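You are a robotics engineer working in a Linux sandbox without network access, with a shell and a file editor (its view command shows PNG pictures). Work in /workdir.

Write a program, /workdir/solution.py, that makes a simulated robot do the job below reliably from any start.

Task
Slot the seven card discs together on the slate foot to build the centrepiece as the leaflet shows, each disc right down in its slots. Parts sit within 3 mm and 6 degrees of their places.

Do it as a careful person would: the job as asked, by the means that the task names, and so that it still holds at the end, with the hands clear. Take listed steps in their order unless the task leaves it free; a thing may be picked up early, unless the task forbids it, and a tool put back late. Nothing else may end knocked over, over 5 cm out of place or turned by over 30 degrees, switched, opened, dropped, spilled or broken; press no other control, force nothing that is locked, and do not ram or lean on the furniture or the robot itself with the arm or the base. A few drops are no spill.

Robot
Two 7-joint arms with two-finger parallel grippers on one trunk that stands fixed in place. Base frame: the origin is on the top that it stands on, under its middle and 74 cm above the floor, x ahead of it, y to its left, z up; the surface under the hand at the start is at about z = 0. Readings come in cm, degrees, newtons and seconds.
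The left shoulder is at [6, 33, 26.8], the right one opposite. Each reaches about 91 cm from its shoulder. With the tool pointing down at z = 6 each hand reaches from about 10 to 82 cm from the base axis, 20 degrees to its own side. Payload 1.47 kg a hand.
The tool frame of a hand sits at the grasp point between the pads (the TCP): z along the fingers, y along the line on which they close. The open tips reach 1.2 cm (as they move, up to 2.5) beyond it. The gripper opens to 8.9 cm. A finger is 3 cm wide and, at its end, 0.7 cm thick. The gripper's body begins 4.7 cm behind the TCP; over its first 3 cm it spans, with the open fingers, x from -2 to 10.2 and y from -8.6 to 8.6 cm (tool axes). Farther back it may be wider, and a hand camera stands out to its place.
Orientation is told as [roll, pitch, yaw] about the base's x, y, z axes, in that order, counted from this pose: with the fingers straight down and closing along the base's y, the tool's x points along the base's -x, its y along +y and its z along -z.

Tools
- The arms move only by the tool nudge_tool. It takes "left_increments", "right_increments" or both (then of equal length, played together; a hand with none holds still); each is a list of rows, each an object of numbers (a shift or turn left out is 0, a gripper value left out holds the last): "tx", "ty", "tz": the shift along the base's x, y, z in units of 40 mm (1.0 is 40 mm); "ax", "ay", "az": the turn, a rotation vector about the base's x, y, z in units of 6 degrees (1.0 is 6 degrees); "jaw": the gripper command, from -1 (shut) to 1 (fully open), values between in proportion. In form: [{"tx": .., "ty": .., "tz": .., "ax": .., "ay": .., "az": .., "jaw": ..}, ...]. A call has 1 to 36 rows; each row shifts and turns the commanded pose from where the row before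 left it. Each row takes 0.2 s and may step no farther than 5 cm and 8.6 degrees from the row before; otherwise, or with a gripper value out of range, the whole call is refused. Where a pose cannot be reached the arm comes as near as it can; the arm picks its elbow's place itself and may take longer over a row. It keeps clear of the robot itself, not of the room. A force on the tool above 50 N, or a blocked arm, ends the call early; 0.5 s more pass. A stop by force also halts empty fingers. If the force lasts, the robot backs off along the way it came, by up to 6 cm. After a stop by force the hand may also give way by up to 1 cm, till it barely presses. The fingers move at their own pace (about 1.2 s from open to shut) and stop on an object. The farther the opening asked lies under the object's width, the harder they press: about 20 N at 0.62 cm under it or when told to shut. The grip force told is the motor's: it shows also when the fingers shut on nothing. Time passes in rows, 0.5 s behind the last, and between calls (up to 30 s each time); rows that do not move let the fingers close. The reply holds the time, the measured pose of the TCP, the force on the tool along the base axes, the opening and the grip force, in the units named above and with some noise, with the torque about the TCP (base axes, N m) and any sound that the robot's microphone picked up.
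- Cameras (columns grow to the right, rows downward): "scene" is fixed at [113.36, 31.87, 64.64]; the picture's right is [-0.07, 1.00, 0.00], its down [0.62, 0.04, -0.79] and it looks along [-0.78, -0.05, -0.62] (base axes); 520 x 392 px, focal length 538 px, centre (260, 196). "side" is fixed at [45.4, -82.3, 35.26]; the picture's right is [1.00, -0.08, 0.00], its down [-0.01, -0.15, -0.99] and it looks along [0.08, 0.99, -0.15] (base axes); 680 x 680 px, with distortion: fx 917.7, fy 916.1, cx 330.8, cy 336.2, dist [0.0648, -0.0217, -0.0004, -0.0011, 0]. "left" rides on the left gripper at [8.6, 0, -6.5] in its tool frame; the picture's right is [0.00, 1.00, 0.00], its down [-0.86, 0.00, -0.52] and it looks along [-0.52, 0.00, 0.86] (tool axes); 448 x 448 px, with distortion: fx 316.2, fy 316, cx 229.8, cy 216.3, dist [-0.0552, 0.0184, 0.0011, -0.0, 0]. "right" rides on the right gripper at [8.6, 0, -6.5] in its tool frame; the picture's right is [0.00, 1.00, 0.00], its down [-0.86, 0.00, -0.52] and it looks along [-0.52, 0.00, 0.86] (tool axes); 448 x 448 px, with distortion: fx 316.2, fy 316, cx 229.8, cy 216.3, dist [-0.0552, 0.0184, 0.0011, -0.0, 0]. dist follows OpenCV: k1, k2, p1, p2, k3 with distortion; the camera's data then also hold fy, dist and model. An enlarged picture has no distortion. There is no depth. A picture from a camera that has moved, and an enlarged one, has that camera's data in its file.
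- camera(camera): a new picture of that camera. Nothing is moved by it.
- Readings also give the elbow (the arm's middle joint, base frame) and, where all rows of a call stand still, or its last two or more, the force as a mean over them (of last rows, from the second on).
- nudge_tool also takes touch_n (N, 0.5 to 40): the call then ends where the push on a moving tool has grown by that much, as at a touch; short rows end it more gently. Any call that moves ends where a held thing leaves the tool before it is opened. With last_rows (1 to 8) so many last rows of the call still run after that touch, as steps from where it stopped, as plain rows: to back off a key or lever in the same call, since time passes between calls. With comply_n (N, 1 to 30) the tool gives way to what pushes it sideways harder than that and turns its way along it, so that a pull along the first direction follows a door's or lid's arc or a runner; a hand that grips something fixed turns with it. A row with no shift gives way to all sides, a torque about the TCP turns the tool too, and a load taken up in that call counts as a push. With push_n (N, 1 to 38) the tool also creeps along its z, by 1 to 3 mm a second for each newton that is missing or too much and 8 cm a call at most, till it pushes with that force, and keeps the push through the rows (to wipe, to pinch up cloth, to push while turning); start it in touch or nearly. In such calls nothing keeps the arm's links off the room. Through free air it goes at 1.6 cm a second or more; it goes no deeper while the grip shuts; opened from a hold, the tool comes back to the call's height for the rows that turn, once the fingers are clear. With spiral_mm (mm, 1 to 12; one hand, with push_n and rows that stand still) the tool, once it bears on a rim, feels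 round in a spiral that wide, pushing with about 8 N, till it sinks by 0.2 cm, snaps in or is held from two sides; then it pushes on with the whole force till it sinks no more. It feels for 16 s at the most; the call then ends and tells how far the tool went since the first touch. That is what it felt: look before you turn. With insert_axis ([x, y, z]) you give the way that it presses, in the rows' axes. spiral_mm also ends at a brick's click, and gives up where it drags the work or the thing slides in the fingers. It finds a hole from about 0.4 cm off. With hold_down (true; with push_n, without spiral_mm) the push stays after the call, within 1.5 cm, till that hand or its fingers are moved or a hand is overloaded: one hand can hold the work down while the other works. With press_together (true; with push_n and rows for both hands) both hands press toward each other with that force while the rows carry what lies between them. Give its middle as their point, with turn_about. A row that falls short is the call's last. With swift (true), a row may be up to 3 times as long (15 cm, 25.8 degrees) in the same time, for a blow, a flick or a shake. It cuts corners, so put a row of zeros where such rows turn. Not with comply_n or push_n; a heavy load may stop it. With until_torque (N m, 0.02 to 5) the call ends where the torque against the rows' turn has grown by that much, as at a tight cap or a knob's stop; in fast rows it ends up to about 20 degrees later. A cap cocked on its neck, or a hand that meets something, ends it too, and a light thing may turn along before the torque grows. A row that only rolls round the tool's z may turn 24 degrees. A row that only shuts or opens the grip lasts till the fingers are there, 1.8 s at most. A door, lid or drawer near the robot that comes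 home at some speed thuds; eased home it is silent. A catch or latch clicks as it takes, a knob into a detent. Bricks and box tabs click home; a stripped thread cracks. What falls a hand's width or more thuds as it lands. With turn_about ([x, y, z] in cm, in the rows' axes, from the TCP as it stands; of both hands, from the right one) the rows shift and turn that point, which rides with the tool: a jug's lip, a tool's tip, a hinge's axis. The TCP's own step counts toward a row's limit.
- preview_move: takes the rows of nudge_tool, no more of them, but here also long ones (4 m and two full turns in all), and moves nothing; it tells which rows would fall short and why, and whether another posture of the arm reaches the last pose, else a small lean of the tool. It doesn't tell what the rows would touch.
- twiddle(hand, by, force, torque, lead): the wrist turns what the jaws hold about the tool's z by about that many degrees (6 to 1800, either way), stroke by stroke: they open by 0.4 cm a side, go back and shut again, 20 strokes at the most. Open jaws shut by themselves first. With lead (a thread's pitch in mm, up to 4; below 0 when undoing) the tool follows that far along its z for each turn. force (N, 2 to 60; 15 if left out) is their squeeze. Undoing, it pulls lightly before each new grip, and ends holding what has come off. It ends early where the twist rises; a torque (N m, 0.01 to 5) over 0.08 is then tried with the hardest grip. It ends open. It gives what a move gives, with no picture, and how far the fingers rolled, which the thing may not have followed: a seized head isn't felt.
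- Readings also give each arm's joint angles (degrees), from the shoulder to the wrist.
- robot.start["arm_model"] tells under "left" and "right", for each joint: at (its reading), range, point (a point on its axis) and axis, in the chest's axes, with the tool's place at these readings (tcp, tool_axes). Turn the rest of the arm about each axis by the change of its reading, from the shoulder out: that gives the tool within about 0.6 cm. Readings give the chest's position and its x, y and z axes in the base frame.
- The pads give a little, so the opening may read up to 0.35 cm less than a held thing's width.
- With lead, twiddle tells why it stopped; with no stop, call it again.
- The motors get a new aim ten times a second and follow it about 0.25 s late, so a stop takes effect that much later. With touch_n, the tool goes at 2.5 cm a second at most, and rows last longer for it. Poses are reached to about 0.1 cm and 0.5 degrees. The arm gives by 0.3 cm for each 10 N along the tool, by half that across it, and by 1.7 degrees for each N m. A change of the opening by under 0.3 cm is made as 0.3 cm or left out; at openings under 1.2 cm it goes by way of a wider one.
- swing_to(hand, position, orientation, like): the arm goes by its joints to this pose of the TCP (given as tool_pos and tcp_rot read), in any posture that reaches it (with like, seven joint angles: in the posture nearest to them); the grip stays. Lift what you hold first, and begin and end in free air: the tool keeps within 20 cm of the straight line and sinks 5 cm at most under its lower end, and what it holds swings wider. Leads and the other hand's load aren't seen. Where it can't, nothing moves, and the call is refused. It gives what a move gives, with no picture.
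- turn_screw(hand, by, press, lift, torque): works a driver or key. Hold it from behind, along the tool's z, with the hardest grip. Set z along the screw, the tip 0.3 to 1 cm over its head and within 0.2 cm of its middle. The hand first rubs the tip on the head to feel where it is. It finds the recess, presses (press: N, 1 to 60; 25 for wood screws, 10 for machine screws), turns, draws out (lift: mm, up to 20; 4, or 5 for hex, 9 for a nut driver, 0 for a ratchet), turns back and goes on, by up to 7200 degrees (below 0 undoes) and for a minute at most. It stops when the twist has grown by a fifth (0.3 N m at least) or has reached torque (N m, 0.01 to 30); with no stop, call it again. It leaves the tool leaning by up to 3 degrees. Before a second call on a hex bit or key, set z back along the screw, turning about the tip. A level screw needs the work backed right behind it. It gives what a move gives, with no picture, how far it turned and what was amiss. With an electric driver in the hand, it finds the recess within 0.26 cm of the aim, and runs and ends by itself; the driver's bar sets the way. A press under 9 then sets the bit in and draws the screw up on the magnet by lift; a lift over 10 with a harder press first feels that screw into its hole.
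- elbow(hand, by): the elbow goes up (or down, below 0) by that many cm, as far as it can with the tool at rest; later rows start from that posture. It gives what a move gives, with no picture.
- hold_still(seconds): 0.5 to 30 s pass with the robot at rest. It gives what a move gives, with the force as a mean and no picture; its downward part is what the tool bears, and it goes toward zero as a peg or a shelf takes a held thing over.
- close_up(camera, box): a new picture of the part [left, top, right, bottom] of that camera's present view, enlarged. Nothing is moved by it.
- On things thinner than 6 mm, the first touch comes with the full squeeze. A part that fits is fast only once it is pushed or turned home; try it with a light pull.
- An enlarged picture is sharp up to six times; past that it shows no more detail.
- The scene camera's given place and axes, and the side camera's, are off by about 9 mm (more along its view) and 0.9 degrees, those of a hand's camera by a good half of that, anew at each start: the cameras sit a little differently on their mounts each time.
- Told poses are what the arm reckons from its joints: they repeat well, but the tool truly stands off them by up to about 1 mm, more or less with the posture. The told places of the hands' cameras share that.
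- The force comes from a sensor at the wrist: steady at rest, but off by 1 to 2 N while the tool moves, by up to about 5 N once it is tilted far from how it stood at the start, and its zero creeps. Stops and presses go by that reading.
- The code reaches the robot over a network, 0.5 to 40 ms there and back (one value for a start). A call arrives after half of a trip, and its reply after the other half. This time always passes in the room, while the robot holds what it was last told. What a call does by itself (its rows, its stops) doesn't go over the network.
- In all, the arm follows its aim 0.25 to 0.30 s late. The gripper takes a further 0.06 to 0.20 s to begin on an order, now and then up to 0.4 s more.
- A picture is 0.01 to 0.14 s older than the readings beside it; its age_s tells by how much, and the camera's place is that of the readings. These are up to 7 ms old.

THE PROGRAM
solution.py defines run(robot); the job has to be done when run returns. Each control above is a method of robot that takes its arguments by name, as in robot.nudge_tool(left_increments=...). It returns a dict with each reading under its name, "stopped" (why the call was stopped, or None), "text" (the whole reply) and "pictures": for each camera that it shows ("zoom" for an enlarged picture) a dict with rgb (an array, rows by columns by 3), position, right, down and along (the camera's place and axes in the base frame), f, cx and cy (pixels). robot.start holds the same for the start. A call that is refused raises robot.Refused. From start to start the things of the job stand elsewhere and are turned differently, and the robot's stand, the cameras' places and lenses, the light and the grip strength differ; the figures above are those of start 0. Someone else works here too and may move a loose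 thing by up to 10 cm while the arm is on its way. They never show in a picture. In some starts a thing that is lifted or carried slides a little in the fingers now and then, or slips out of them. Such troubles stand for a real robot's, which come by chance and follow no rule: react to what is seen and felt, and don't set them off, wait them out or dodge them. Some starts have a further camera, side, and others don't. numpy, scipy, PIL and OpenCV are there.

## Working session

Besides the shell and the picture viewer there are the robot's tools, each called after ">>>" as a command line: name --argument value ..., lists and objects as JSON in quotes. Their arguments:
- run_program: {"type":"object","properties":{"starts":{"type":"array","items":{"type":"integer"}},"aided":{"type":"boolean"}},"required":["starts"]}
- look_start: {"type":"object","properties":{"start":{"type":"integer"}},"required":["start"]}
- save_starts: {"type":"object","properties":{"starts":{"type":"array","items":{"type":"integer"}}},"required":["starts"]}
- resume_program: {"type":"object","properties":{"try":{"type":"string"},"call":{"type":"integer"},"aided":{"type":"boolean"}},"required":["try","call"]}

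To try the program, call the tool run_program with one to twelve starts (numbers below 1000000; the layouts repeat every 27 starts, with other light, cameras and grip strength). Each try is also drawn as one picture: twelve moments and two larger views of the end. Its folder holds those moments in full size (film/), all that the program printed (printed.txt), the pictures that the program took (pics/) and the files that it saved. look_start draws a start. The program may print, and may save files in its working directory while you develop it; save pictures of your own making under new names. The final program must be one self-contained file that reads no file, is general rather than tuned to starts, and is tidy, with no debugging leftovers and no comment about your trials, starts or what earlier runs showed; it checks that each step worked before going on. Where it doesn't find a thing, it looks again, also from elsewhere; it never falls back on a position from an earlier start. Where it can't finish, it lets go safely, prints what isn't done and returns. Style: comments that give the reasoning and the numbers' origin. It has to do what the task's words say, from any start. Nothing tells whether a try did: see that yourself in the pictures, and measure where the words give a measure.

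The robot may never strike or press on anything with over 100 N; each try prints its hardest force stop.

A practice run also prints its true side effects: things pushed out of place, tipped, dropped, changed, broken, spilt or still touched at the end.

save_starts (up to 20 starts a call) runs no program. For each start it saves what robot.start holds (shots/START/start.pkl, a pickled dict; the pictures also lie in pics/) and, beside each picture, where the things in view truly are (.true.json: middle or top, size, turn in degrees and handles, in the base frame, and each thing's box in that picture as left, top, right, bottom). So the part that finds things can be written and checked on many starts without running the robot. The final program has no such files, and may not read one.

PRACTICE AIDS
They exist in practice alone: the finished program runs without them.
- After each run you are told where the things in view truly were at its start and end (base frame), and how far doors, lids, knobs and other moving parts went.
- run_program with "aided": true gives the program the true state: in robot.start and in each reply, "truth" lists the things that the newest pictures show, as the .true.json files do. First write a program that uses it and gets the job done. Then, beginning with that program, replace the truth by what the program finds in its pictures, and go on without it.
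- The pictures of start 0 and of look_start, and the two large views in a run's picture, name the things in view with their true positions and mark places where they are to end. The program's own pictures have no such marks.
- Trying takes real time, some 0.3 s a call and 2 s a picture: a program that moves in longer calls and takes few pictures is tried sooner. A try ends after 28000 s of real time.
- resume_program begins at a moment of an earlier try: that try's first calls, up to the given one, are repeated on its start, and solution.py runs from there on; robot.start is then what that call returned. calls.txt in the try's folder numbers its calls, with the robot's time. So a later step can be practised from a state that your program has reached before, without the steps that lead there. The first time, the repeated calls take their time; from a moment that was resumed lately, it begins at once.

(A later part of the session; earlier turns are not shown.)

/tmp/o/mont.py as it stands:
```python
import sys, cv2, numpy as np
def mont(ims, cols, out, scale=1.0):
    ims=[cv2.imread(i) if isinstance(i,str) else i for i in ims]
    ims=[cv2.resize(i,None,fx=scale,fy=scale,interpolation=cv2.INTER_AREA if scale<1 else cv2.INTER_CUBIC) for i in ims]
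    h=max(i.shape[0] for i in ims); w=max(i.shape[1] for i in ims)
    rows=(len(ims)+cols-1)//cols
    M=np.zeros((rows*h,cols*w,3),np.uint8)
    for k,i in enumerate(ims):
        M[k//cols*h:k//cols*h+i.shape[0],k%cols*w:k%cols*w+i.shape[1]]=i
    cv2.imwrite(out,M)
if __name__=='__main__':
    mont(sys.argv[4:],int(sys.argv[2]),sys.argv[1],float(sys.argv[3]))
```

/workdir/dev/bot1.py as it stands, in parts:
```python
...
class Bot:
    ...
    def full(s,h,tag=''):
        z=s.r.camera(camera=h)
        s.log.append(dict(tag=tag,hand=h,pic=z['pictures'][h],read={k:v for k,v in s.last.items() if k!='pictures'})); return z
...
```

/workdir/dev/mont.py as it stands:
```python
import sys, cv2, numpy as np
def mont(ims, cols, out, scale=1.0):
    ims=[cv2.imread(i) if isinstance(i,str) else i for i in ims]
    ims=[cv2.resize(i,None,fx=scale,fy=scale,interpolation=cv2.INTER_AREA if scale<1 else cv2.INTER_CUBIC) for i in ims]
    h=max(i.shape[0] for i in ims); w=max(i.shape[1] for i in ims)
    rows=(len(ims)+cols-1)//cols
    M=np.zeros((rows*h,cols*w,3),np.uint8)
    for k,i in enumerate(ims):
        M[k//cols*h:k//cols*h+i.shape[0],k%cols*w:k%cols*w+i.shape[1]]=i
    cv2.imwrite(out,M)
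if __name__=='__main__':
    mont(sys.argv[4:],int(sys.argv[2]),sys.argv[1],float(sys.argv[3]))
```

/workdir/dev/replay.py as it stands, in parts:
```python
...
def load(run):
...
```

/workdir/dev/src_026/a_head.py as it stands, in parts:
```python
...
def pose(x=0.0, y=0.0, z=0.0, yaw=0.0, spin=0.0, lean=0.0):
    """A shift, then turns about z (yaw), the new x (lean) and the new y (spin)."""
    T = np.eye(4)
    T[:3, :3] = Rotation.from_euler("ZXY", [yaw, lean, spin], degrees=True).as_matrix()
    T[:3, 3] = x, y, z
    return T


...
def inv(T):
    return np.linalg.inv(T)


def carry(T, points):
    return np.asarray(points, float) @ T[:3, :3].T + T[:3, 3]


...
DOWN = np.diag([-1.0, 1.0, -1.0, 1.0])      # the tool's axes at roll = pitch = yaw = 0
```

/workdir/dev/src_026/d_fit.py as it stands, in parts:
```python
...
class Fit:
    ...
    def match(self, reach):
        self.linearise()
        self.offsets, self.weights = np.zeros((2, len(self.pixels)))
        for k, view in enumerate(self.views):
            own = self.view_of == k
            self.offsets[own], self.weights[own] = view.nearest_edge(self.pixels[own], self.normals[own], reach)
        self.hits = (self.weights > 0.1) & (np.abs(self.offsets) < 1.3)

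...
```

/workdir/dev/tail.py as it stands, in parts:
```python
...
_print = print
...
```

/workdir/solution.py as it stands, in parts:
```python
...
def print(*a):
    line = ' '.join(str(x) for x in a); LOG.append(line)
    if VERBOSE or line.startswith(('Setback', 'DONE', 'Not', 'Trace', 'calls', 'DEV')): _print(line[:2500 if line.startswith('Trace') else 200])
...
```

```bash
cd /workdir && cat dev/calls.py dev/replay.py; python3 dev/calls.py 026_start18 322 338 | cut -c1-260
```

```text
"""python3 dev/calls.py RUN from to"""
import sys,pickle,glob,numpy as np
np.set_printoptions(precision=2,suppress=True,linewidth=200,legacy='1.25')
st,L=pickle.load(open(glob.glob(f'/workdir/runs/{sys.argv[1]}*')[0]+'/log.pkl','rb'))
a,b=int(sys.argv[2]),int(sys.argv[3])
for i,(n,k,r) in enumerate(L,1):
    if not a<=i<=b: continue
    if isinstance(r,str): print(i,n,'REFUSED',r[:200]); continue
    h=k.get('hand') or ('left' if 'left_increments' in k else 'right' if 'right_increments' in k else k.get('camera'))
    s=f"{i} {r.get('time')} {n} {h or ''} "
    if n=='swing_to': s+=f"-> {np.array(k['position'])} like {np.round(k['like'])} "
    if n=='nudge_tool':
        rows=k[h+'_increments']; s+=f"d{np.array([4*sum(x.get(c,0) for x in rows) for c in ('tx','ty','tz')])} jaw{rows[0].get('jaw','')} "[:60]
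    if h in('left','right') and h+'_tool_pos' in r: s+=f"at {r[h+'_tool_pos']} {r[h+'_tcp_rot']} w{r[h+'_gripper_width']} g{r[h+'_grip_force']} F{r[h+'_ft_force']} "
    if n=='swing_to': s+=str(np.round(r[h+'_joint angles']))
    print(s,(r.get('stopped') or '')[:90], r.get('heard') or '')
"""load(run) -> start, log with pictures put back; Fake(run) replays them in order."""
import pickle,cv2,glob,os
def load(run):
    d=glob.glob(f'/workdir/runs/{run}*')[0]
    st,L=pickle.load(open(d+'/log.pkl','rb'))
    for c,p in st['pictures'].items(): p['rgb']=cv2.imread(f'{d}/pics/000_{c}.png')[:,:,::-1]
    files=iter(sorted((f for f in glob.glob(d+'/pics/*.png') if '/000_' not in f),key=lambda f:int(os.path.basename(f).split('_')[0])))
    for name,k,r in L:
        if isinstance(r,str): continue
        for c,p in r.get('pictures',{}).items():
            p['file']=next(files); assert p['file'].endswith(c+'.png'); p['rgb']=cv2.imread(p['file'])[:,:,::-1]
    return st,L
class Fake:
    class Refused(Exception): pass
    def __init__(s,run): s.start,s.L=load(run); s.i=0
    def __getattr__(s,name):
        def call(**k):
            if s.i>=len(s.L): raise SystemExit('end of log')
            n,kk,r=s.L[s.i]; s.i+=1
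            if n!=name: raise SystemExit(f'diverged at {s.i}: {name} vs {n}')
            if isinstance(r,str): raise s.Refused(r)
            return r
        return call
322 450.0 swing_to left -> [ 22.77 -13.36  35.15] like [70.  3.  0. 93. -0. 84. 32.] at [22.8, -13.37, 35.18] [-0.1, 0.1, 142.0] w0.23 g19.0 F[0.0, 0.4, 0.1] [63.  3.  8. 93. -0. 84. 32.]  
323 451.5 swing_to left -> [ 28.1  -27.98  26.57] like [70. 39.  0. 56. -0. 85. 32.] at [28.1, -27.99, 26.55] [-0.1, 0.1, 142.0] w0.23 g18.8 F[-0.5, 0.0, 0.0] [69. 39.  2. 56. -1. 85. 33.]  
324 452.5 hold_still    
325 None close_up left   
326 455.0 nudge_tool left d[ 0.12 -0.01 -3.91] jaw at [28.2, -28.03, 22.68] [-0.1, 0.1, 142.6] w0.23 g19.4 F[-0.2, 0.0, 0.2]   
327 456.0 hold_still    
328 None close_up left   
329 458.1 nudge_tool left d[ 0.03  0.05 -3.38] jaw at [28.23, -27.99, 20.41] [0.3, 0.1, 142.5] w0.23 g19.5 F[-0.3, -0.1, 0.5]  stopped in row 2 (left hand): the force on the tool changed by as much as was asked; the c 
330 459.4 nudge_tool left d[ 0.    0.   -0.97] jaw at [28.29, -28.03, 20.39] [0.3, 0.1, 142.5] w0.23 g19.8 F[-0.2, 0.2, 0.9]  stopped in row 4 (left hand): the force on the tool changed by as much as was asked; the c 
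331 461.1 nudge_tool left d[ 0.    0.   -0.95] jaw at [28.26, -28.02, 20.4] [0.6, 0.3, 142.6] w0.23 g19.5 F[-0.1, 0.1, 1.1]  stopped in row 4 (left hand): the force on the tool changed by as much as was asked; the c 
332 462.7 nudge_tool left d[0 0 0] jaw-0.5955056179775281 at [28.26, -28.0, 20.42] [0.1, 0.1, 142.5] w1.8 g0.1 F[-0.1, 0.3, 0.3]   
333 464.1 nudge_tool left d[ 0.  0. 10.] jaw at [28.2, -28.0, 30.33] [0.1, 0.1, 142.5] w1.8 g0.0 F[-0.3, 0.3, -0.4]   
334 466.9 swing_to left -> [36.9   2.08 42.46] like [45. -5.  0. 90.  0. 95.  0.] at [36.9, 2.04, 42.47] [-0.1, 0.1, 135.2] w1.8 g0.0 F[-0.1, 0.0, 0.1] [47. -5. -2. 90. -0. 95.  0.]  
335 468.5 swing_to right -> [ 31.3  -24.07  30.89] like [ 10. -42.   6. 139.   4.  83. -38.] at [31.26, -24.08, 30.88] [0.1, -0.1, -127.3] w1.8 g0.1 F[0.4, 0.4, 0.4] [ 10. -42.   6. 139.   4.  83. -38.]  
336 469.5 hold_still    
337 None close_up right   
338 472.6 swing_to right -> [ 37.12 -50.98  42.14] like [-30. -20.   0. 105.   0.  95.   0.] at [37.16, -50.85, 42.09] [-0.2, 0.1, 150.0] w1.8 g0.0 F[0.4, 0.2, 0.5] [-28. -20.  -1. 105.  -0.  95.   0.]  
```

```bash
cd /workdir && grep -h "lowered\|pushed" runs/02[0-6]*/full.txt | awk '{print}' | grep -B1 "pushed" | grep -v "^--" | cut -c1-100 | head -90
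```

```text
   lowered True [0.   0.02 1.06] [0.2, 0.0, 1.1]
   pushed 7 [0.18 1.08]
   pushed 10 [0.23 1.09]
   lowered True [-0.02  0.    0.28] [0.1, 0.0, 1.0]
   pushed 7 0.28
   pushed 10 0.28
   lowered True [-0.   -0.01  0.77] [-0.3, -0.1, 0.5]
   pushed 7 0.75
   pushed 10 0.76
   lowered True [ 0.01 -0.01  0.75] [0.0, 0.3, 1.3]
   pushed 7 0.75
   pushed 10 0.75
   lowered True [0.   0.02 0.66] [-0.1, 0.8, 0.9]
   pushed 7 0.66
   pushed 10 0.66
   lowered True [-0.02 -0.01  0.74] [0.4, 0.1, -0.4]
   pushed 7 -0.03
   lowered True [ 0.04 -0.09  0.82] [0.2, 0.4, 0.4]
   pushed 7 0.83
   pushed 10 0.77
   lowered True [-0.  -0.   0.3] [-0.5, 0.5, 1.0]
   pushed 7 0.29
   pushed 10 0.3
   lowered True [0.09 0.05 2.17] [0.0, 0.4, 0.9]
   pushed 7 0.24
   lowered True [-0.05 -0.01  0.67] [0.6, 0.6, 1.0]
   pushed 7 -0.17
   lowered True [ 0.06 -0.05  0.28] [0.3, -0.2, 1.3]
   pushed 7 0.26
   pushed 10 0.26
   lowered True [0.01 0.05 0.88] [-0.2, 0.1, -0.2]
   pushed 7 0.08
```

```bash
cd /workdir && for d in runs/0[12]*; do [ -f $d/full.txt ] && awk -v d=$d '/=====/{c=$2} /mouths/{m=$0} /lowered/{l=$0; split($0,a,/[][]/); n=split(a[2],b," "); if (b[3]>0.4 && b[3]<1.15) {print d, c; print m; print l; f=1}} /pushed|across/{if(f)print} /CHECK/{if(f){print; f=0}}' $d/full.txt; done | cut -c1-130
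```

```text
runs/021_start0 pink
   mouths [-2.    0.   -1.06  2.01  0.   -1.06] held [0.   0.   2.73] 179.8
   lowered [-0.05  0.05  0.71] [0.1, -0.1, 0.0]
   across -0.07 0.8
CHECK pink [ 0.01 -0.02  0.02] [-0.05 -0.14  0.12] 0.89
runs/021_start1 pink
   mouths [-2.   -0.   -1.05  2.01 -0.01 -1.06] held [-0.03 -0.07  2.63] 179.8
   lowered [-0.01 -0.01  0.52] [-0.5, 0.4, 1.0]
   across -0.03 -0.11
CHECK pink [-0.02  0.02  0.02] [-0.08 -0.19  0.18] 0.97
runs/021_start1 green
   mouths [ 2.02 -0.   -1.02 -1.95 -0.01 -1.03] held [0.   0.01 2.63] -179.8
   lowered [-0.02  0.01  0.42] [0.3, 0.1, 1.0]
   across -0.13 -0.02
CHECK green [-0.   -0.03  0.04] [ 0.13  0.29 -0.03] 0.92
runs/021_start1 gold
   mouths [ 1.98  0.   -0.81 -2.   -0.01 -0.82] held [ 0.02 -0.05  2.69] -179.9
   lowered [ 0.01 -0.04  1.04] [-0.3, -0.2, 1.4]
   across -0.11 0.84
CHECK gold [ 0.02 -0.05  0.06] [ 0.25 -0.13 -0.02] 0.89
runs/021_start7 pink
   mouths [-2.   -0.   -1.06  2.    0.   -1.06] held [ 0.01 -0.02  2.69] 179.8
   lowered [0.01 0.01 0.8 ] [-0.1, -0.4, -0.3]
   across -0.04 0.87
CHECK pink [-0.01  0.02 -0.03] [-0.03  0.03 -0.11] 0.96
runs/021_start7 green
   mouths [ 2.    0.01 -1.06 -2.01 -0.01 -1.07] held [0.02 0.03 2.71] -180.0
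   lowered [ 0.04 -0.01  0.73] [-0.2, -0.3, -0.3]
   across -0.2 0.8
CHECK green [ 0. -0.  0.] [ 0.01  0.06 -0.29] 0.94
runs/021_start7 green
   mouths [ 2.   -0.01 -1.06 -2.    0.   -1.07] held [-0.06 -0.    2.75] 179.9
   lowered [0.1  0.02 0.44] [-0.5, 0.1, 1.2]
   across 0.05 0.02
CHECK green [ 0.02 -0.01 -0.03] [-0.03 -0.04 -0.32] 0.97
runs/022_start12 pink
   mouths [-2.   -0.   -1.05  2.   -0.   -1.07] held [ 0.02 -0.02  2.67] 180.0
   lowered True [ 0.02 -0.05  0.78] [-0.4, -0.7, -0.1]
CHECK pink [ 0.01 -0.   -0.  ] [-0.19  0.11  0.01] 0.86
runs/022_start12 green
   mouths [-1.99 -0.01 -1.05  2.01  0.01 -1.07] held [ 0.02 -0.05  2.67] -179.8
   lowered True [0.06 0.03 0.85] [-0.8, -0.1, 0.6]
CHECK green [-0.07  0.01  0.38] [ 1.42  0.52 -0.23] 0.26
runs/022_start13 green
   mouths [ 2.    0.01 -1.07 -2.01  0.01 -1.08] held [ 0.   -0.01  2.67] -179.9
   lowered True [-0.05  0.03  0.86] [-0.5, 0.0, 0.7]
CHECK green [-0.01 -0.03 -0.03] [ 0.08 -0.01  0.17] 0.89
runs/022_start15 pink
   mouths [-2.01  0.   -1.05  2.02 -0.   -1.06] held [0.04 0.01 2.73] -164.9
   lowered True [-0.03  0.02  0.73] [0.3, 0.4, 0.0]
CHECK pink [-0.    0.04  0.01] [0.16 0.05 0.35] 0.89
runs/025_start23 grey
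   mouths [ 2.05  0.01 -1.03 -2.03  0.01 -1.05] held [ 0.41 -0.01  3.62] -170.6
   lowered True [0.   0.02 1.06] [0.2, 0.0, 1.1]
   across 0.07 1.08
   pushed 7 [0.18 1.08]
   pushed 10 [0.23 1.09]
CHECK grey [0.02 0.01 0.74] [ 0.99 -2.5   0.79] 0.36
runs/026_start18 gold
   mouths [ 2.02  0.01 -0.85 -1.99  0.   -0.84] held [0.02 0.04 2.75] 179.9
   lowered True [-0.   -0.01  0.77] [-0.3, -0.1, 0.5]
   pushed 7 0.75
   pushed 10 0.76
CHECK gold [-0.7   0.01  0.45] [ 0.02 -8.47  0.18] 0.91
runs/026_start20 green
   mouths [ 2.   -0.   -1.06 -1.98 -0.   -1.05] held [-0.03  0.02  2.68] 179.9
   lowered True [ 0.01 -0.01  0.75] [0.0, 0.3, 1.3]
   pushed 7 0.75
   pushed 10 0.75
CHECK green [-0.01  0.01  0.06] [-0.32  0.37  0.04] 0.89
runs/026_start24 pink
   mouths [-2.   -0.   -1.06  2.01  0.   -1.07] held [ 0.02 -0.02  2.6 ] 179.8
   lowered True [0.   0.02 0.66] [-0.1, 0.8, 0.9]
   pushed 7 0.66
   pushed 10 0.66
CHECK pink [0.01 0.02 0.02] [0.03 0.01 0.  ] 0.91
runs/026_start24 pink
   mouths [-1.99 -0.   -1.06  2.02 -0.02 -1.07] held [-0.01 -0.01  2.71] -165.0
   lowered True [-0.02 -0.01  0.74] [0.4, 0.1, -0.4]
   pushed 7 -0.03
CHECK pink [-0.02  0.02  0.02] [ 0.02  0.04 -0.18] 0.95
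runs/026_start24 gold
   mouths [-2.    0.   -0.83  2.01 -0.   -0.83] held [ 0.1  -0.01  3.07] -157.5
   lowered True [ 0.01 -0.03  1.  ] [0.0, 0.4, 0.5]
   across 0.94
runs/026_start24 gold
   mouths [-2.   -0.   -0.83  2.01 -0.   -0.83] held [ 0.16 -0.02  3.16] -157.3
   lowered True [ 0.04 -0.09  0.82] [0.2, 0.4, 0.4]
   pushed 7 0.83
   pushed 10 0.77
CHECK gold [-0.46 -0.01  0.54] [-0.73 -3.5   2.21] 0.4
runs/026_start4 grey
   mouths [ 1.99 -0.   -1.05 -1.99  0.01 -1.06] held [-0.01  0.01  4.29] -150.1
   lowered True [-0.05 -0.01  0.67] [0.6, 0.6, 1.0]
   pushed 7 -0.17
CHECK grey [0.01 0.   0.02] [-0.16  0.15 -0.57] 0.93
runs/026_start5 pink
   mouths [-2.    0.   -1.06  2.01 -0.   -1.06] held [0.05 0.   2.61] -179.9
   lowered True [0.01 0.05 0.88] [-0.2, 0.1, -0.2]
   pushed 7 0.08
CHECK pink [-0.01 -0.    0.  ] [-0.07  0.03  0.05] 0.95
```

```bash
cd /workdir && for r in 026_start20 026_start24 026_start5; do echo $r; python3 dev/calls.py $r 1 400 | grep -B1 "d\[ *-*0\. *-*0\. *-0\.[89]" | cut -c1-150; done
cat > dev/x_jam.py <<'E'
import numpy as np
from scipy.spatial.transform import Rotation
def run(robot):
    r=dict(robot.start)
    hand=[h for h in ('left','right') if r[h+'_grip_force']>5][0]
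    R=Rotation.from_euler('xyz',r[hand+'_tcp_rot'],degrees=True).as_matrix()
    ex=R[:,0]*[1,1,0]; ex/=np.linalg.norm(ex)
    p0=np.array(r[hand+'_tool_pos'])
    def mv(d,n=1,rest=0,**k):
        rows=[dict(tx=d[0]/4/n,ty=d[1]/4/n,tz=d[2]/4/n)]*n+[{'tx':0.}]*rest
        q=robot.nudge_tool(**{hand+'_increments':rows},**k); r.update(q)
        e=np.array(q[hand+'_tool_pos'])-p0
        print(np.round([d@ex,d[2]],2),k,'-> x %.2f z %.2f'%(e@ex,e[2]),'Fx %.1f Fz %.1f'%(np.array(q[hand+'_ft_force'])@ex,q[hand+'_ft_force'][2]),bool(q['stopped']))
        return e
    up=np.array([0,0,1.])
    for side in (0.1,-0.1,0.05,-0.05,0.15,-0.15,0):
        e=np.array(r[hand+'_tool_pos'])-p0
        mv(side*ex+0.3*up-e,rest=2)
        mv(-1.25*up,4,touch_n=7)
        print()
E
cp solution.py dev/solution_026.py; cp dev/x_jam.py solution.py
```

```text
026_start20
246 335.9 nudge_tool right d[-0.02  0.01 -3.41] jaw at [18.71, -11.51, 16.25] [0.1, 0.1, -7.5] w0.23 g25.2 F[0.0, 0.3, 1.3]  stopped in row 2 (right h
247 337.0 nudge_tool right d[ 0.    0.   -0.95] jaw at [18.73, -11.52, 16.25] [0.1, 0.1, -7.4] w0.23 g24.6 F[-0.1, 0.0, 1.6]  stopped in row 3 (right 
248 338.3 nudge_tool right d[ 0.    0.   -0.95] jaw at [18.72, -11.43, 16.25] [0.3, 0.2, -7.6] w0.23 g25.2 F[0.3, 0.2, 1.5]  stopped in row 4 (right h
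026_start24
63 83.9 nudge_tool left d[-0.   -0.02 -3.36] jaw at [16.33, -0.77, 8.9] [0.2, 0.0, -175.6] w0.23 g19.7 F[-0.1, 0.8, 0.9]  stopped in row 2 (left hand)
64 85.0 nudge_tool left d[ 0.    0.   -0.86] jaw at [16.32, -0.77, 8.9] [0.2, 0.0, -175.6] w0.23 g19.7 F[-0.2, 0.7, 0.6]  stopped in row 3 (left hand)
65 86.1 nudge_tool left d[ 0.    0.   -0.86] jaw at [16.32, -0.77, 8.9] [0.2, 0.0, -175.6] w0.23 g19.6 F[0.1, 0.9, 0.5]  stopped in row 3 (left hand):
--
95 127.8 nudge_tool left d[ 0.01 -0.07 -3.37] jaw at [17.36, -4.7, 8.98] [0.2, -15.2, -175.6] w0.23 g19.5 F[0.4, 0.1, -0.4]  stopped in row 2 (left ha
96 129.1 nudge_tool left d[ 0.    0.   -0.94] jaw at [17.38, -4.72, 8.21] [0.1, -15.2, -175.7] w0.23 g19.8 F[0.0, 0.4, 1.9]   
026_start5
```

>>> resume_program --try "026_start18" --call 329 --aided true

```text
start 18: the program ran to its end; ended at 477 s after 14 calls; force stops 0; side effects: cp yellow1 is still touched; picture: runs/027_start18/film.png
truly, at the start (base frame, cm): slate foot middle [28.2, -28.0, 2.8], turned -38.0 degrees; slotted disc middle [13.9, -16.2, 4.2], turned -13.0 degrees; slotted disc middle [30.8, -43.2, 4.2], turned -38.0 degrees; slotted disc middle [15.0, -10.9, 4.2], turned -13.0 degrees; slotted disc middle [24.1, -51.9, 4.2], turned -38.0 degrees; slotted disc middle [12.7, -21.6, 4.2], turned -13.0 degrees; slotted disc middle [27.5, -47.5, 4.2], turned -38.0 degrees; slotted disc middle [16.2, -5.5, 4.2], turned -13.0 degrees; leaflet middle [45.6, -6.3, 13.3], turned -45.0 degrees; disc rack middle [27.6, -47.6, 0.8], turned -38.0 degrees
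truly, at the end (base frame, cm): slate foot middle [28.2, -28.0, 2.8], turned -38.0 degrees; slotted disc middle [29.7, -29.2, 5.6], turned -128.0 degrees; slotted disc middle [26.6, -26.8, 5.6], turned 52.0 degrees; slotted disc middle [29.4, -26.4, 9.2], turned -38.0 degrees; slotted disc middle [26.9, -29.6, 9.2], turned -38.0 degrees; slotted disc middle [26.6, -26.8, 12.8], turned -128.0 degrees; slotted disc middle [29.7, -29.3, 12.8], turned 52.0 degrees; slotted disc middle [28.2, -28.1, 17.7], turned -37.0 degrees; disc rack middle [27.6, -47.6, 0.8], turned -38.0 degrees; disc rack middle [14.6, -13.6, 0.8], turned -13.0 degrees; leaflet middle [45.6, -6.3, 13.3], turned -45.0 degrees
truly, parts that move: window handle turns from 0 (shut) to 90 (open) degrees: 0 at the start, 0 to 0 on the way, 0 at the end
[0.1 0.3] {} -> x 0.04 z 0.25 Fx 0.3 Fz 0.2 False
[ 0.   -1.25] {'touch_n': 7} -> x 0.06 z -0.10 Fx 0.4 Fz 0.0 True

[-0.16  0.4 ] {} -> x -0.05 z 0.32 Fx 0.2 Fz 0.1 False
[ 0.   -1.25] {'touch_n': 7} -> x -0.06 z -0.01 Fx 0.3 Fz 1.0 True

[0.11 0.31] {} -> x 0.03 z 0.28 Fx 0.2 Fz -0.1 False
[ 0.   -1.25] {'touch_n': 7} -> x -0.05 z -0.02 Fx 0.3 Fz 1.0 True

[-0.    0.32] {} -> x 0.03 z 0.28 Fx 0.2 Fz 0.1 False
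[ 0.   -1.25] {'touch_n': 7} -> x 0.02 z -0.02 Fx 0.2 Fz 0.9 True

[0.13 0.32] {} -> x 0.17 z 0.28 Fx 0.1 Fz 0.1 False
[ 0.   -1.25] {'touch_n': 7} -> x 0.19 z -0.90 Fx 0.3 Fz 1.2 False

[-0.34  1.2 ] {} -> x -0.12 z 0.23 Fx 0.2 Fz 0.3 False
[ 0.   -1.25] {'touch_n': 7} -> x -0.20 z -0.02 Fx 0.3 Fz 0.9 True

[0.2  0.32] {} -> x 0.02 z 0.28 Fx 0.2 Fz 0.1 False
[ 0.   -1.25] {'touch_n': 7} -> x -0.03 z -0.01 Fx 0.2 Fz 0.9 True
```

```bash
cd /workdir && cat > dev/t_jam.py <<'E'
import sys,pickle,glob,numpy as np
exec(open('/workdir/dev/solution_026.py').read())
VERBOSE=True
def show(run,a,b,hand):
    st,L=pickle.load(open(glob.glob(f'/workdir/runs/{run}*')[0]+'/log.pkl','rb'))
    for i in range(a,b+1):
        n,k,r=L[i-1]
        if hand+'_tool_pos' in r:
            T=pose(*r[hand+'_tool_pos']); T[:3,:3]=Rotation.from_euler('xyz',r[hand+'_tcp_rot'],degrees=True).as_matrix(); T=T@DOWN
        _print(i,n,T[:3,3])
        for t in r.get('truth',[]):
            if t['name'] in('slotted disc','slate foot') and np.linalg.norm(t['centre'][:2]-T[:2,3])<5 and (t['centre'][2]>T[2,3]-12 or t['name']=='slate foot'):
                _print('    ',t['name'],t['centre'],carry(inv(T),t['centre']),{k:v for k,v in t.items() if k in('turn','tilt')})
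show('026_start18',327,332,'left')
show('026_start20',244,247,'right')
show('026_start24',61,64,'left')
E
python3 dev/t_jam.py
```

```text
327 hold_still [ 28.2  -28.03  22.67]
     slate foot [28.2, -28.0, 2.8] [-0.05  0.01 19.87] {'tilt': 0}
     slotted disc [26.6, -26.8, 12.8] [-2.04  0.01  9.87] {'tilt': 0}
     slotted disc [29.8, -29.2, 12.8] [ 1.96 -0.03  9.87] {'tilt': 0}
     slotted disc [28.2, -28.1, 19.9] [0.04 0.06 2.77] {'tilt': 1}
328 close_up [ 28.2  -28.03  22.67]
     slate foot [28.2, -28.0, 2.8] [-0.05  0.01 19.87] {'tilt': 0}
     slotted disc [26.6, -26.8, 12.8] [-2.04  0.01  9.87] {'tilt': 0}
     slotted disc [29.8, -29.2, 12.8] [ 1.96 -0.03  9.87] {'tilt': 0}
     slotted disc [28.2, -28.1, 19.9] [0.04 0.06 2.77] {'tilt': 1}
329 nudge_tool [ 28.23 -27.99  20.41]
     slate foot [28.2, -28.0, 2.8] [-0.05 -0.07 17.61] {'tilt': 0}
     slotted disc [29.4, -26.4, 9.2] [-0.06 -2.03 11.2 ] {'tilt': 0}
     slotted disc [26.9, -29.6, 9.2] [-0.09  2.03 11.22] {'tilt': 0}
     slotted disc [26.6, -26.8, 12.8] [-2.03  0.01  7.61] {'tilt': 0}
     slotted disc [29.8, -29.2, 12.8] [ 1.97 -0.04  7.61] {'tilt': 0}
     slotted disc [28.2, -28.1, 17.7] [0.04 0.09 2.71] {'tilt': 1}
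330 nudge_tool [ 28.29 -28.03  20.39]
     slate foot [28.2, -28.0, 2.8] [-0.12 -0.06 17.59] {'tilt': 0}
     slotted disc [29.4, -26.4, 9.2] [-0.13 -2.03 11.18] {'tilt': 0}
     slotted disc [27.0, -29.6, 9.2] [-0.09  1.97 11.2 ] {'tilt': 0}
     slotted disc [26.6, -26.8, 12.8] [-2.1   0.01  7.59] {'tilt': 1}
     slotted disc [29.8, -29.2, 12.8] [ 1.9  -0.03  7.59] {'tilt': 1}
     slotted disc [28.3, -28.1, 17.7] [0.05 0.04 2.69] {'tilt': 1}
331 nudge_tool [ 28.26 -28.02  20.4 ]
     slate foot [28.2, -28.0, 2.8] [-0.15 -0.16 17.6 ] {'tilt': 0}
     slotted disc [29.4, -26.4, 9.2] [-0.14 -2.1  11.18] {'tilt': 0}
     slotted disc [26.9, -29.6, 9.2] [-0.18  1.96 11.22] {'tilt': 0}
     slotted disc [26.6, -26.8, 12.8] [-2.1  -0.04  7.59] {'tilt': 1}
     slotted disc [29.8, -29.2, 12.8] [ 1.9  -0.08  7.61] {'tilt': 0}
     slotted disc [28.3, -28.1, 17.7] [0.07 0.01 2.7 ] {'tilt': 1}
332 nudge_tool [ 28.26 -28.    20.42]
     slate foot [28.2, -28.0, 2.8] [-0.08  0.01 17.62] {'tilt': 0}
     slotted disc [29.4, -26.4, 9.2] [-0.09 -1.98 11.22] {'tilt': 0}
     slotted disc [26.9, -29.6, 9.2] [-0.12  2.08 11.22] {'tilt': 0}
     slotted disc [26.6, -26.8, 12.8] [-2.06  0.05  7.62] {'tilt': 1}
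     slotted disc [29.8, -29.3, 12.8] [2.   0.08 7.62] {'tilt': 5}
     slotted disc [28.7, -28.4, 17.2] [0.59 0.04 3.22] {'tilt': 10}
244 nudge_tool [ 18.63 -11.49  18.55]
     slate foot [19.1, -9.5, 2.8] [-0.24  2.01 15.75] {'tilt': 0}
     slotted disc [17.1, -9.3, 9.2] [1.78 1.96 9.36] {'tilt': 0}
     slotted disc [21.1, -9.8, 9.2] [-2.25  1.98  9.35] {'tilt': 0}
     slotted disc [18.7, -11.5, 15.1] [-0.08 -0.01  3.45] {'tilt': 0}
     slotted disc [19.3, -7.5, 12.8] [-0.16  4.03  5.76] {'tilt': 0}
245 nudge_tool [ 18.72 -11.51  18.56]
     slate foot [19.1, -9.5, 2.8] [-0.14  2.01 15.76] {'tilt': 0}
     slotted disc [17.1, -9.3, 9.2] [1.88 1.96 9.37] {'tilt': 0}
     slotted disc [21.1, -9.8, 9.2] [-2.15  1.99  9.36] {'tilt': 0}
     slotted disc [18.8, -11.5, 15.1] [-0.08  0.01  3.46] {'tilt': 0}
     slotted disc [19.3, -7.5, 12.8] [-0.06  4.04  5.77] {'tilt': 0}
246 nudge_tool [ 18.71 -11.51  16.25]
     slate foot [19.1, -9.5, 2.8] [-0.15  2.02 13.45] {'tilt': 0}
     slotted disc [19.3, -7.5, 5.6] [-0.08  4.03 10.66] {'tilt': 0}
     slotted disc [18.8, -11.5, 5.6] [-0.11  0.   10.65] {'tilt': 0}
     slotted disc [17.1, -9.2, 9.2] [1.89 2.07 7.06] {'tilt': 0}
     slotted disc [21.1, -9.8, 9.2] [-2.16  2.    7.05] {'tilt': 0}
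     slotted disc [18.8, -11.5, 12.8] [-0.09  0.02  3.45] {'tilt': 0}
     slotted disc [19.3, -7.5, 12.8] [-0.07  4.05  3.46] {'tilt': 0}
247 nudge_tool [ 18.73 -11.52  16.25]
     slate foot [19.1, -9.5, 2.8] [-0.13  2.03 13.45] {'tilt': 0}
     slotted disc [19.3, -7.5, 5.6] [-0.07  4.04 10.66] {'tilt': 0}
     slotted disc [18.8, -11.5, 5.6] [-0.09  0.01 10.65] {'tilt': 0}
     slotted disc [17.1, -9.2, 9.2] [1.9  2.08 7.06] {'tilt': 0}
     slotted disc [21.1, -9.8, 9.2] [-2.14  2.    7.05] {'tilt': 0}
     slotted disc [18.8, -11.5, 12.8] [-0.07  0.02  3.45] {'tilt': 0}
     slotted disc [19.3, -7.5, 12.8] [-0.05  4.05  3.46] {'tilt': 0}
61 hold_still [16.33 -0.77 11.25]
     slate foot [16.5, -2.8, 2.8] [-0.01  2.05  8.45] {'tilt': 0}
     slotted disc [16.4, -0.8, 8.0] [0.05 0.04 3.25] {'tilt': 0}
62 close_up [16.33 -0.77 11.25]
     slate foot [16.5, -2.8, 2.8] [-0.01  2.05  8.45] {'tilt': 0}
     slotted disc [16.4, -0.8, 8.0] [0.05 0.04 3.25] {'tilt': 0}
63 nudge_tool [16.33 -0.77  8.9 ]
     slate foot [16.5, -2.8, 2.8] [0.01 2.02 6.11] {'tilt': 0}
     slotted disc [16.4, -0.8, 5.6] [0.07 0.02 3.3 ] {'tilt': 0}
64 nudge_tool [16.32 -0.77  8.9 ]
     slate foot [16.5, -2.8, 2.8] [0.02 2.02 6.11] {'tilt': 0}
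     slotted disc [16.4, -0.8, 5.6] [0.08 0.02 3.3 ] {'tilt': 0}
```

```bash
cd /workdir && python3 - <<'E'
import pickle,glob,re,numpy as np
for d in sorted(glob.glob('runs/026_*')):
    st,L=pickle.load(open(d+'/log.pkl','rb'))
    tr=[t for n,k,r in L[:70] if not isinstance(r,str) for t in r.get('truth',[]) if t['name']=='slotted disc' and abs(t['centre'][2]-4.2)<0.1]
    out=[]
    for line in open(d+'/full.txt'):
        m=re.match(r'\[\d+\] measure \[(.*?)\] \[(.*?)\] support \[[\d.]+, ',line)
        if m:
            p=np.array(m[1].split(),float); a=np.array(m[2].split(),float)
            t=[t for t in tr if np.linalg.norm(p-t['centre'])<1]
            if t: out.append((a[1], t[0]['tilt']))
    print(d,out)
print(tr[0])
E
```

```text
runs/026_start18 [(np.float64(1.9), 2), (np.float64(2.0), 2), (np.float64(1.6), 2), (np.float64(1.9), 2), (np.float64(1.7), 2), (np.float64(2.0), 2), (np.float64(1.3), 2)]
runs/026_start20 [(np.float64(2.0), 2), (np.float64(1.9), 2), (np.float64(2.0), 2), (np.float64(2.0), 2), (np.float64(2.0), 2), (np.float64(1.9), 2), (np.float64(1.3), 2)]
runs/026_start24 [(np.float64(2.0), 2), (np.float64(1.8), 2), (np.float64(1.9), 2), (np.float64(1.8), 2), (np.float64(2.0), 2), (np.float64(1.9), 2), (np.float64(1.7), 2)]
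runs/026_start3 [(np.float64(-2.2), 2), (np.float64(-2.1), 2), (np.float64(-2.1), 2), (np.float64(-1.9), 2), (np.float64(-2.0), 2), (np.float64(-2.2), 2), (np.float64(-2.2), 2)]
runs/026_start4 [(np.float64(-2.0), 2), (np.float64(-2.0), 2), (np.float64(-1.8), 2), (np.float64(178.3), 2), (np.float64(172.5), 2), (np.float64(-2.0), 2), (np.float64(-1.8), 2), (np.float64(-2.0), 2), (np.float64(-1.8), 2)]
runs/026_start5 [(np.float64(-1.7), 2), (np.float64(-2.0), 2), (np.float64(-1.7), 2), (np.float64(-2.1), 2), (np.float64(-2.0), 2), (np.float64(-2.1), 2), (np.float64(-2.0), 2)]
{'name': 'slotted disc', 'centre': [37.0, 11.9, 4.2], 'size': [7.0, 0.2, 7.0], 'yaw': 42.0, 'tilt': 2, 'foot_top_z': [0.6, 7.8]}
```

```bash
cd /workdir && cat dev/rp.py; cp dev/solution_026.py solution.py; rm -f view/dbg_*; DRAW=1 python3 dev/rp.py 026_start18 > /tmp/o.txt 2>&1; tail -2 /tmp/o.txt; python3 dev/mont.py view/m.jpg 1 0.8 view/dbg_079.jpg view/dbg_081.jpg view/dbg_085.jpg
```

```text
"""replay a run with the present code: DRAW=1 python3 dev/rp.py 012"""
import glob,sys,os
for f in sorted(glob.glob('/workdir/src/*.py'))+['/workdir/dev/tail.py','/workdir/dev/replay.py']: exec(compile(open(f).read(),f,'exec'))
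_run(Fake(sys.argv[1]))
CHECK gold [-0.01  0.05 -0.06] [-0.07 -0.6   0.05] 0.93
DONE 559.1
```

View /workdir/view/m.jpg

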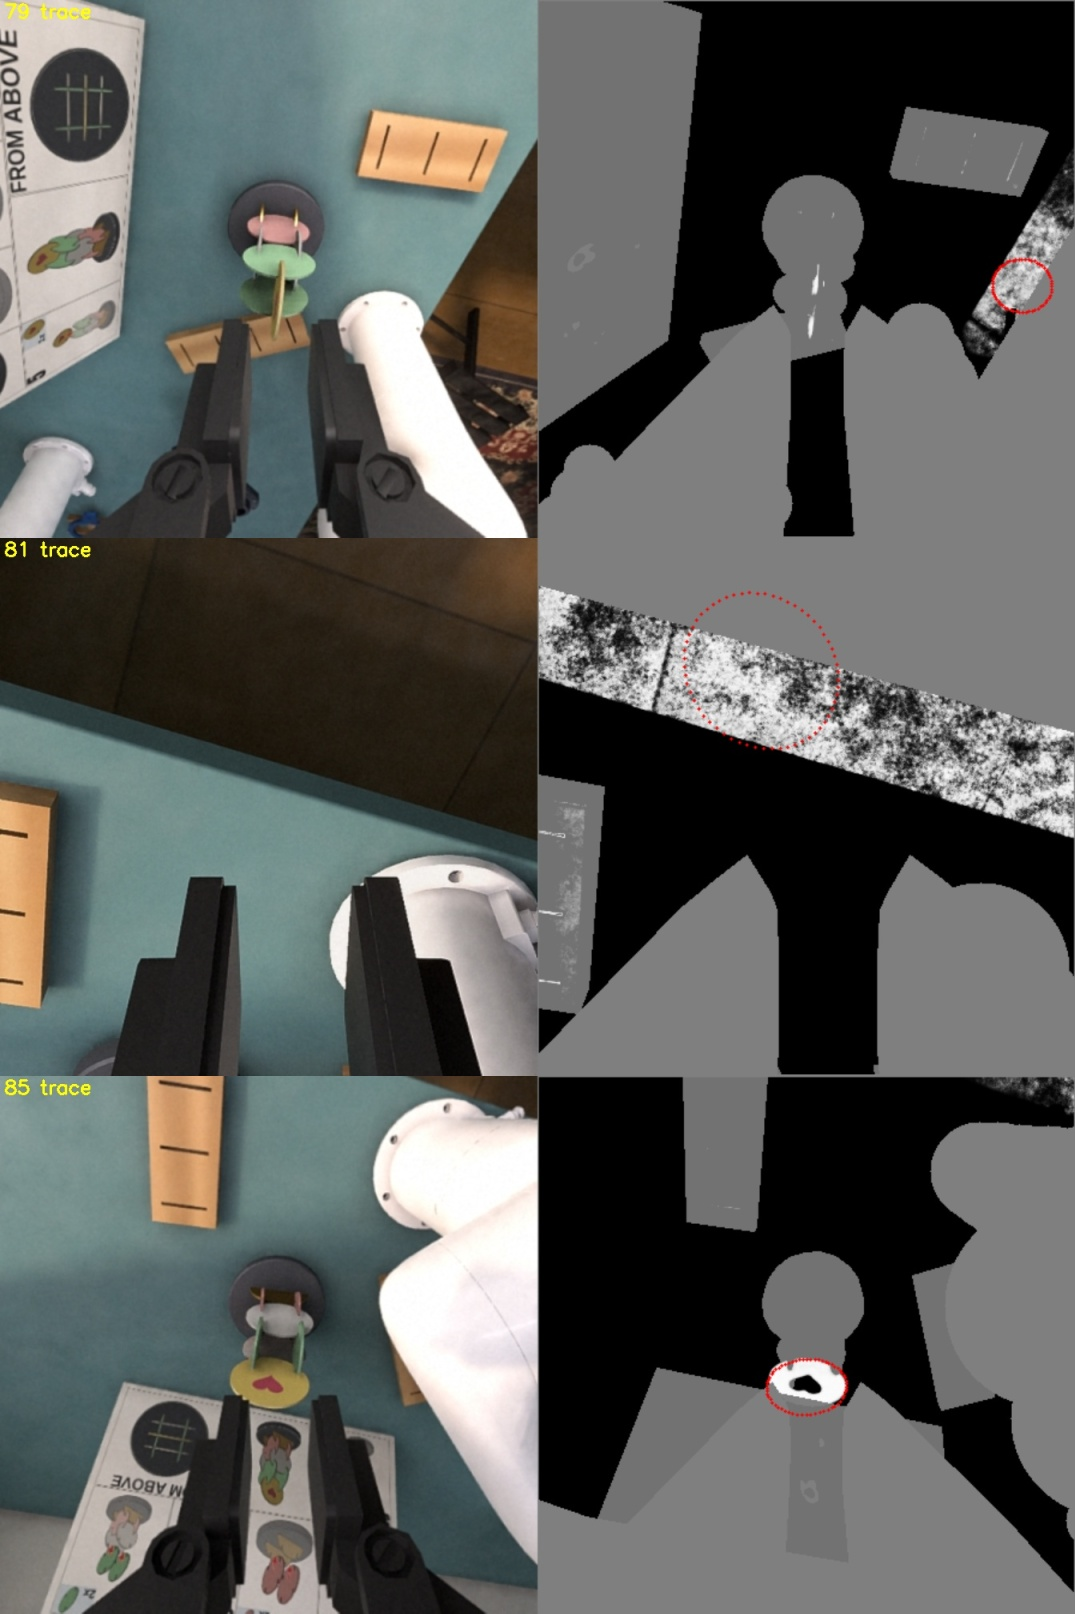

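```bash
cd /workdir && python3 dev/calls.py 026_start4 120 125 | cut -c1-220; python3 dev/calls.py 026_start4 147 152 | cut -c1-220;  python3 dev/calls.py 026_start4 178 183 | cut -c1-220; python3 dev/calls.py 026_start4 195 220 | cut -c1-200; cat dev/slips.py
```

```text
120 None close_up right   
121 161.3 nudge_tool right d[ 0.01  0.18 -4.63] jaw at [32.65, 13.99, 6.86] [-0.2, 1.8, -126.3] w1.8 g0.0 F[0.0, 0.1, 0.1]   
122 162.7 nudge_tool right d[0 0 0] jaw-1.0 at [32.7, 13.99, 6.88] [0.0, 1.9, -126.3] w0.23 g24.2 F[0.5, -0.3, 0.7]   
123 164.1 nudge_tool right d[0. 0. 2.] jaw at [32.62, 13.99, 8.94] [0.0, 1.9, -126.3] w0.23 g24.2 F[0.2, -0.1, -0.2]   
124 165.2 nudge_tool right d[0. 0. 7.] jaw at [32.67, 13.99, 15.89] [0.0, 2.0, -126.3] w0.0 g22.9 F[0.3, 0.1, -0.5]  stopped in row 3 (right hand): the held thing left the tool; the commanded pose is now the 
125 166.2 nudge_tool right d[0. 0. 3.] jaw at [32.65, 13.99, 18.92] [0.0, 2.0, -126.3] w0.0 g23.2 F[0.3, -0.2, 0.0]   
147 198.7 nudge_tool right d[-0.18 -0.04 -4.45] jaw at [32.62, 13.67, 6.94] [-1.7, -1.6, -126.0] w1.8 g0.1 F[0.2, -0.2, 0.6]   
148 199.8 nudge_tool right d[ 0.03  0.01 -0.03] jaw at [32.67, 13.68, 6.93] [-1.7, -1.6, -126.1] w1.8 g0.0 F[0.2, -0.4, 0.6]   
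149 201.2 nudge_tool right d[0 0 0] jaw-1.0 at [32.65, 13.67, 6.93] [-1.9, -1.7, -126.0] w0.23 g24.6 F[0.1, 0.2, 0.1]   
150 202.6 nudge_tool right d[0. 0. 2.] jaw at [32.74, 13.65, 8.9] [-1.9, -1.8, -126.1] w0.23 g24.1 F[-0.3, 0.0, 0.0]   
151 203.8 nudge_tool right d[0. 0. 7.] jaw at [32.69, 13.65, 15.86] [-1.9, -1.7, -126.0] w0.0 g22.5 F[0.4, 0.2, 0.3]  stopped in row 3 (right hand): the held thing left the tool; the commanded pose is now the 
152 204.8 nudge_tool right d[0. 0. 3.] jaw at [32.67, 13.69, 18.87] [-1.9, -1.6, -126.0] w0.0 g22.7 F[0.3, 0.2, 0.0]   
178 241.6 nudge_tool right d[-0.03  0.01  0.03] jaw at [32.75, 14.29, 6.89] [0.0, -7.7, -126.3] w1.8 g0.0 F[-0.1, 0.3, 0.4]   
179 242.8 nudge_tool right d[ 0.04  0.03 -0.03] jaw at [32.86, 14.31, 6.79] [0.0, -7.6, -126.3] w1.8 g0.1 F[-0.1, 0.3, 0.3]   
180 244.1 nudge_tool right d[0 0 0] jaw-1.0 at [32.87, 14.31, 6.78] [0.0, -7.6, -126.3] w0.23 g24.1 F[0.2, 0.1, 0.4]   
181 245.5 nudge_tool right d[0. 0. 2.] jaw at [32.83, 14.34, 8.81] [0.0, -7.7, -126.3] w0.23 g24.8 F[0.5, 0.2, 0.0]   
182 246.7 nudge_tool right d[0. 0. 7.] jaw at [32.81, 14.37, 15.91] [0.0, -7.5, -126.3] w0.0 g23.2 F[0.6, 0.3, 0.1]  stopped in row 3 (right hand): the held thing left the tool; the commanded pose is now the 
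183 247.7 nudge_tool right d[0. 0. 3.] jaw at [32.82, 14.33, 18.88] [0.0, -7.6, -126.4] w0.0 g22.5 F[0.0, 0.1, 0.0]   
195 267.4 nudge_tool left d[0 0 0] jaw-1.0 at [41.98, 32.95, 42.14] [-0.2, -0.1, -180.0] w0.0 g22.5 F[-0.1, -0.4, 0.1]   
196 271.2 swing_to right -> [ 43.85 -11.17  42.46] like [30. -5.  0. 90.  0. 95.  0.] at [43.84, -11.17, 42.43] [-0.2, 0.0, -149.9] w0.0 g23.1 F[0.3, 0.2, 0.0] [30. -5.  0. 90.  0. 95. -0.]  
197 273.0 swing_to left -> [34.74 10.48 12.27] like [ 38. -11.   0. 147.   0.  43. -37.] at [34.7, 10.45, 12.29] [0.1, -0.2, 105.2] w0.0 g22.6 F[-0.1, -0.2, -0.5] [ 37. -10.   1. 147.   0.  44. -37.] 
198 276.4 nudge_tool left d[ 0.04  0.03 -7.02] jaw at [34.76, 10.53, 5.25] [0.1, -0.1, 104.8] w0.0 g22.3 F[0.0, -0.3, 0.0]   
199 278.3 nudge_tool left d[ 0.  0. -2.] jaw at [34.75, 10.5, 4.27] [0.1, 0.0, 104.8] w0.0 g21.7 F[0.0, -0.3, 0.7]  stopped in row 7 (left hand): the force on the tool changed by as much as was asked;
200 285.7 nudge_tool left d[5.   8.66 0.  ] jaw at [39.93, 19.03, 3.04] [0.1, 0.1, 104.8] w0.0 g22.8 F[-0.5, -0.8, 1.4]   
201 287.2 nudge_tool left d[ 0.  0. 12.] jaw at [39.8, 19.04, 14.99] [-0.2, 0.2, 104.8] w0.0 g22.7 F[-0.1, -0.5, 0.2]   
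202 288.4 nudge_tool left d[0 0 0] jaw-0.5955056179775281 at [39.81, 19.02, 14.92] [-0.2, 0.1, 104.7] w1.8 g0.1 F[0.0, -0.4, 0.0]   
203 290.2 swing_to left -> [33.24  7.89 38.  ] like [ 42. -20.   0. 112.   0.  88. -78.] at [33.25, 7.89, 38.05] [-0.3, -0.2, 60.1] w1.8 g0.0 F[-0.1, -0.3, 0.1] [ 39. -20.   3. 112.   1.  88. -78.]  
204 291.2 hold_still    
205 None camera left   
206 294.7 swing_to left -> [49.71 32.97 42.46] like [-0. -5.  0. 90.  0. 95.  0.] at [49.72, 33.0, 42.48] [-0.1, -0.1, -179.8] w1.8 g0.2 F[-0.1, -0.3, -0.2] [ 3. -5. -2. 90. -0. 95.  0.]  
207 296.9 swing_to right -> [38.48 15.66 18.  ] like [ 56.  24.   0.  93.  -0.  63. -13.] at [38.48, 15.55, 18.03] [0.1, 0.1, -110.6] w0.0 g22.6 F[-0.1, -0.2, -0.1] [ 55.  24.   2.  93.  -1.  63. -13.
208 297.9 hold_still    
209 None close_up right   
210 301.9 swing_to right -> [33.67 17.5  18.  ] like [ 61.  23.   1.  95.  -0.  62. -97.] at [33.66, 17.52, 17.92] [0.1, 0.0, -21.6] w0.0 g22.2 F[0.0, 0.0, 0.2] [ 59.  23.   3.  96.  -1.  62. -96.]  
211 302.9 hold_still    
212 None close_up right   
213 305.1 nudge_tool right d[0 0 0] jaw-1.0 at [33.69, 17.5, 18.0] [0.1, 0.0, -21.6] w0.0 g22.9 F[0.4, -0.2, -0.1]   
214 307.0 swing_to right -> [39.08 13.94 14.32] like [ 54.  25.   1.  99.  -0.  57. -50.] at [39.1, 13.92, 14.29] [-0.1, -0.1, -75.1] w0.0 g23.7 F[0.8, -0.1, 0.3] [ 54.  25.   0.  99.  -0.  57. -50.] 
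215 311.1 nudge_tool right d[-0.02  0.02 -8.97] jaw at [39.07, 13.94, 5.35] [-0.1, -0.1, -75.0] w0.0 g22.8 F[0.5, 0.0, 0.2]   
216 313.1 nudge_tool right d[ 0.  0. -2.] jaw at [39.1, 13.97, 4.28] [-0.1, -0.1, -75.0] w0.0 g21.7 F[0.6, 0.3, 0.6]  stopped in row 7 (right hand): the force on the tool changed by as much as was ask
217 320.5 nudge_tool right d[-2.59  9.66  0.  ] jaw at [36.53, 23.39, 2.49] [0.0, 0.0, -75.1] w0.0 g23.5 F[0.8, -2.9, 5.7]   
218 321.9 nudge_tool right d[0. 0. 8.] jaw at [36.32, 23.43, 10.14] [0.1, 0.1, -75.0] w0.0 g22.9 F[0.3, 0.0, -0.2]   
219 323.0 nudge_tool right d[0 0 0] jaw-0.5955056179775281 at [36.33, 23.44, 10.15] [0.1, 0.1, -75.0] w1.8 g0.0 F[0.6, -0.2, -0.1]   
220 324.2 swing_to right -> [36.25 23.44 18.11] like [ 62.  36.  -1.  74.   1.  70. -44.] at [36.26, 23.45, 18.14] [0.2, 0.2, -75.0] w1.8 g0.1 F[0.2, 0.2, 0.3] [ 61.  36.   1.  74.  -1.  70. -43.]  
import sys; sys.path.insert(0,'/workdir/dev')
exec(open('/workdir/src/a_head.py').read()); import pickle,glob
np.set_printoptions(precision=2,suppress=True,linewidth=170)
for run in sys.argv[1:]:
    st,L=pickle.load(open(glob.glob(f'/workdir/runs/{run}*')[0]+'/log.pkl','rb')); R=dict(st)
    for i,(n,k,r) in enumerate(L):
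        if isinstance(r,str): continue
        R.update(r)
        if n in('close_up','camera') and 'truth' in r:
            for h in HANDS:
                if R[h+'_gripper_width']<0.5:
                    T=pose(*R[h+'_tool_pos']); T[:3,:3]=Rotation.from_euler('xyz',R[h+'_tcp_rot'],degrees=True).as_matrix(); T=T@DOWN
                    tr=r['truth']['things'] if isinstance(r['truth'],dict) else r['truth']
                    for t in tr:
                        if t['name']=='slotted disc' and 'centre' in t and np.linalg.norm(carry(inv(T),t['centre'])-[0,0,2.7])<3:
                            print(run,i,R['time'],h,carry(inv(T),t['centre'])-[0,0,2.7],'tilt',t.get('tilt'),t.get('foot_top_z'),'tool',R[h+'_tcp_rot'])
```

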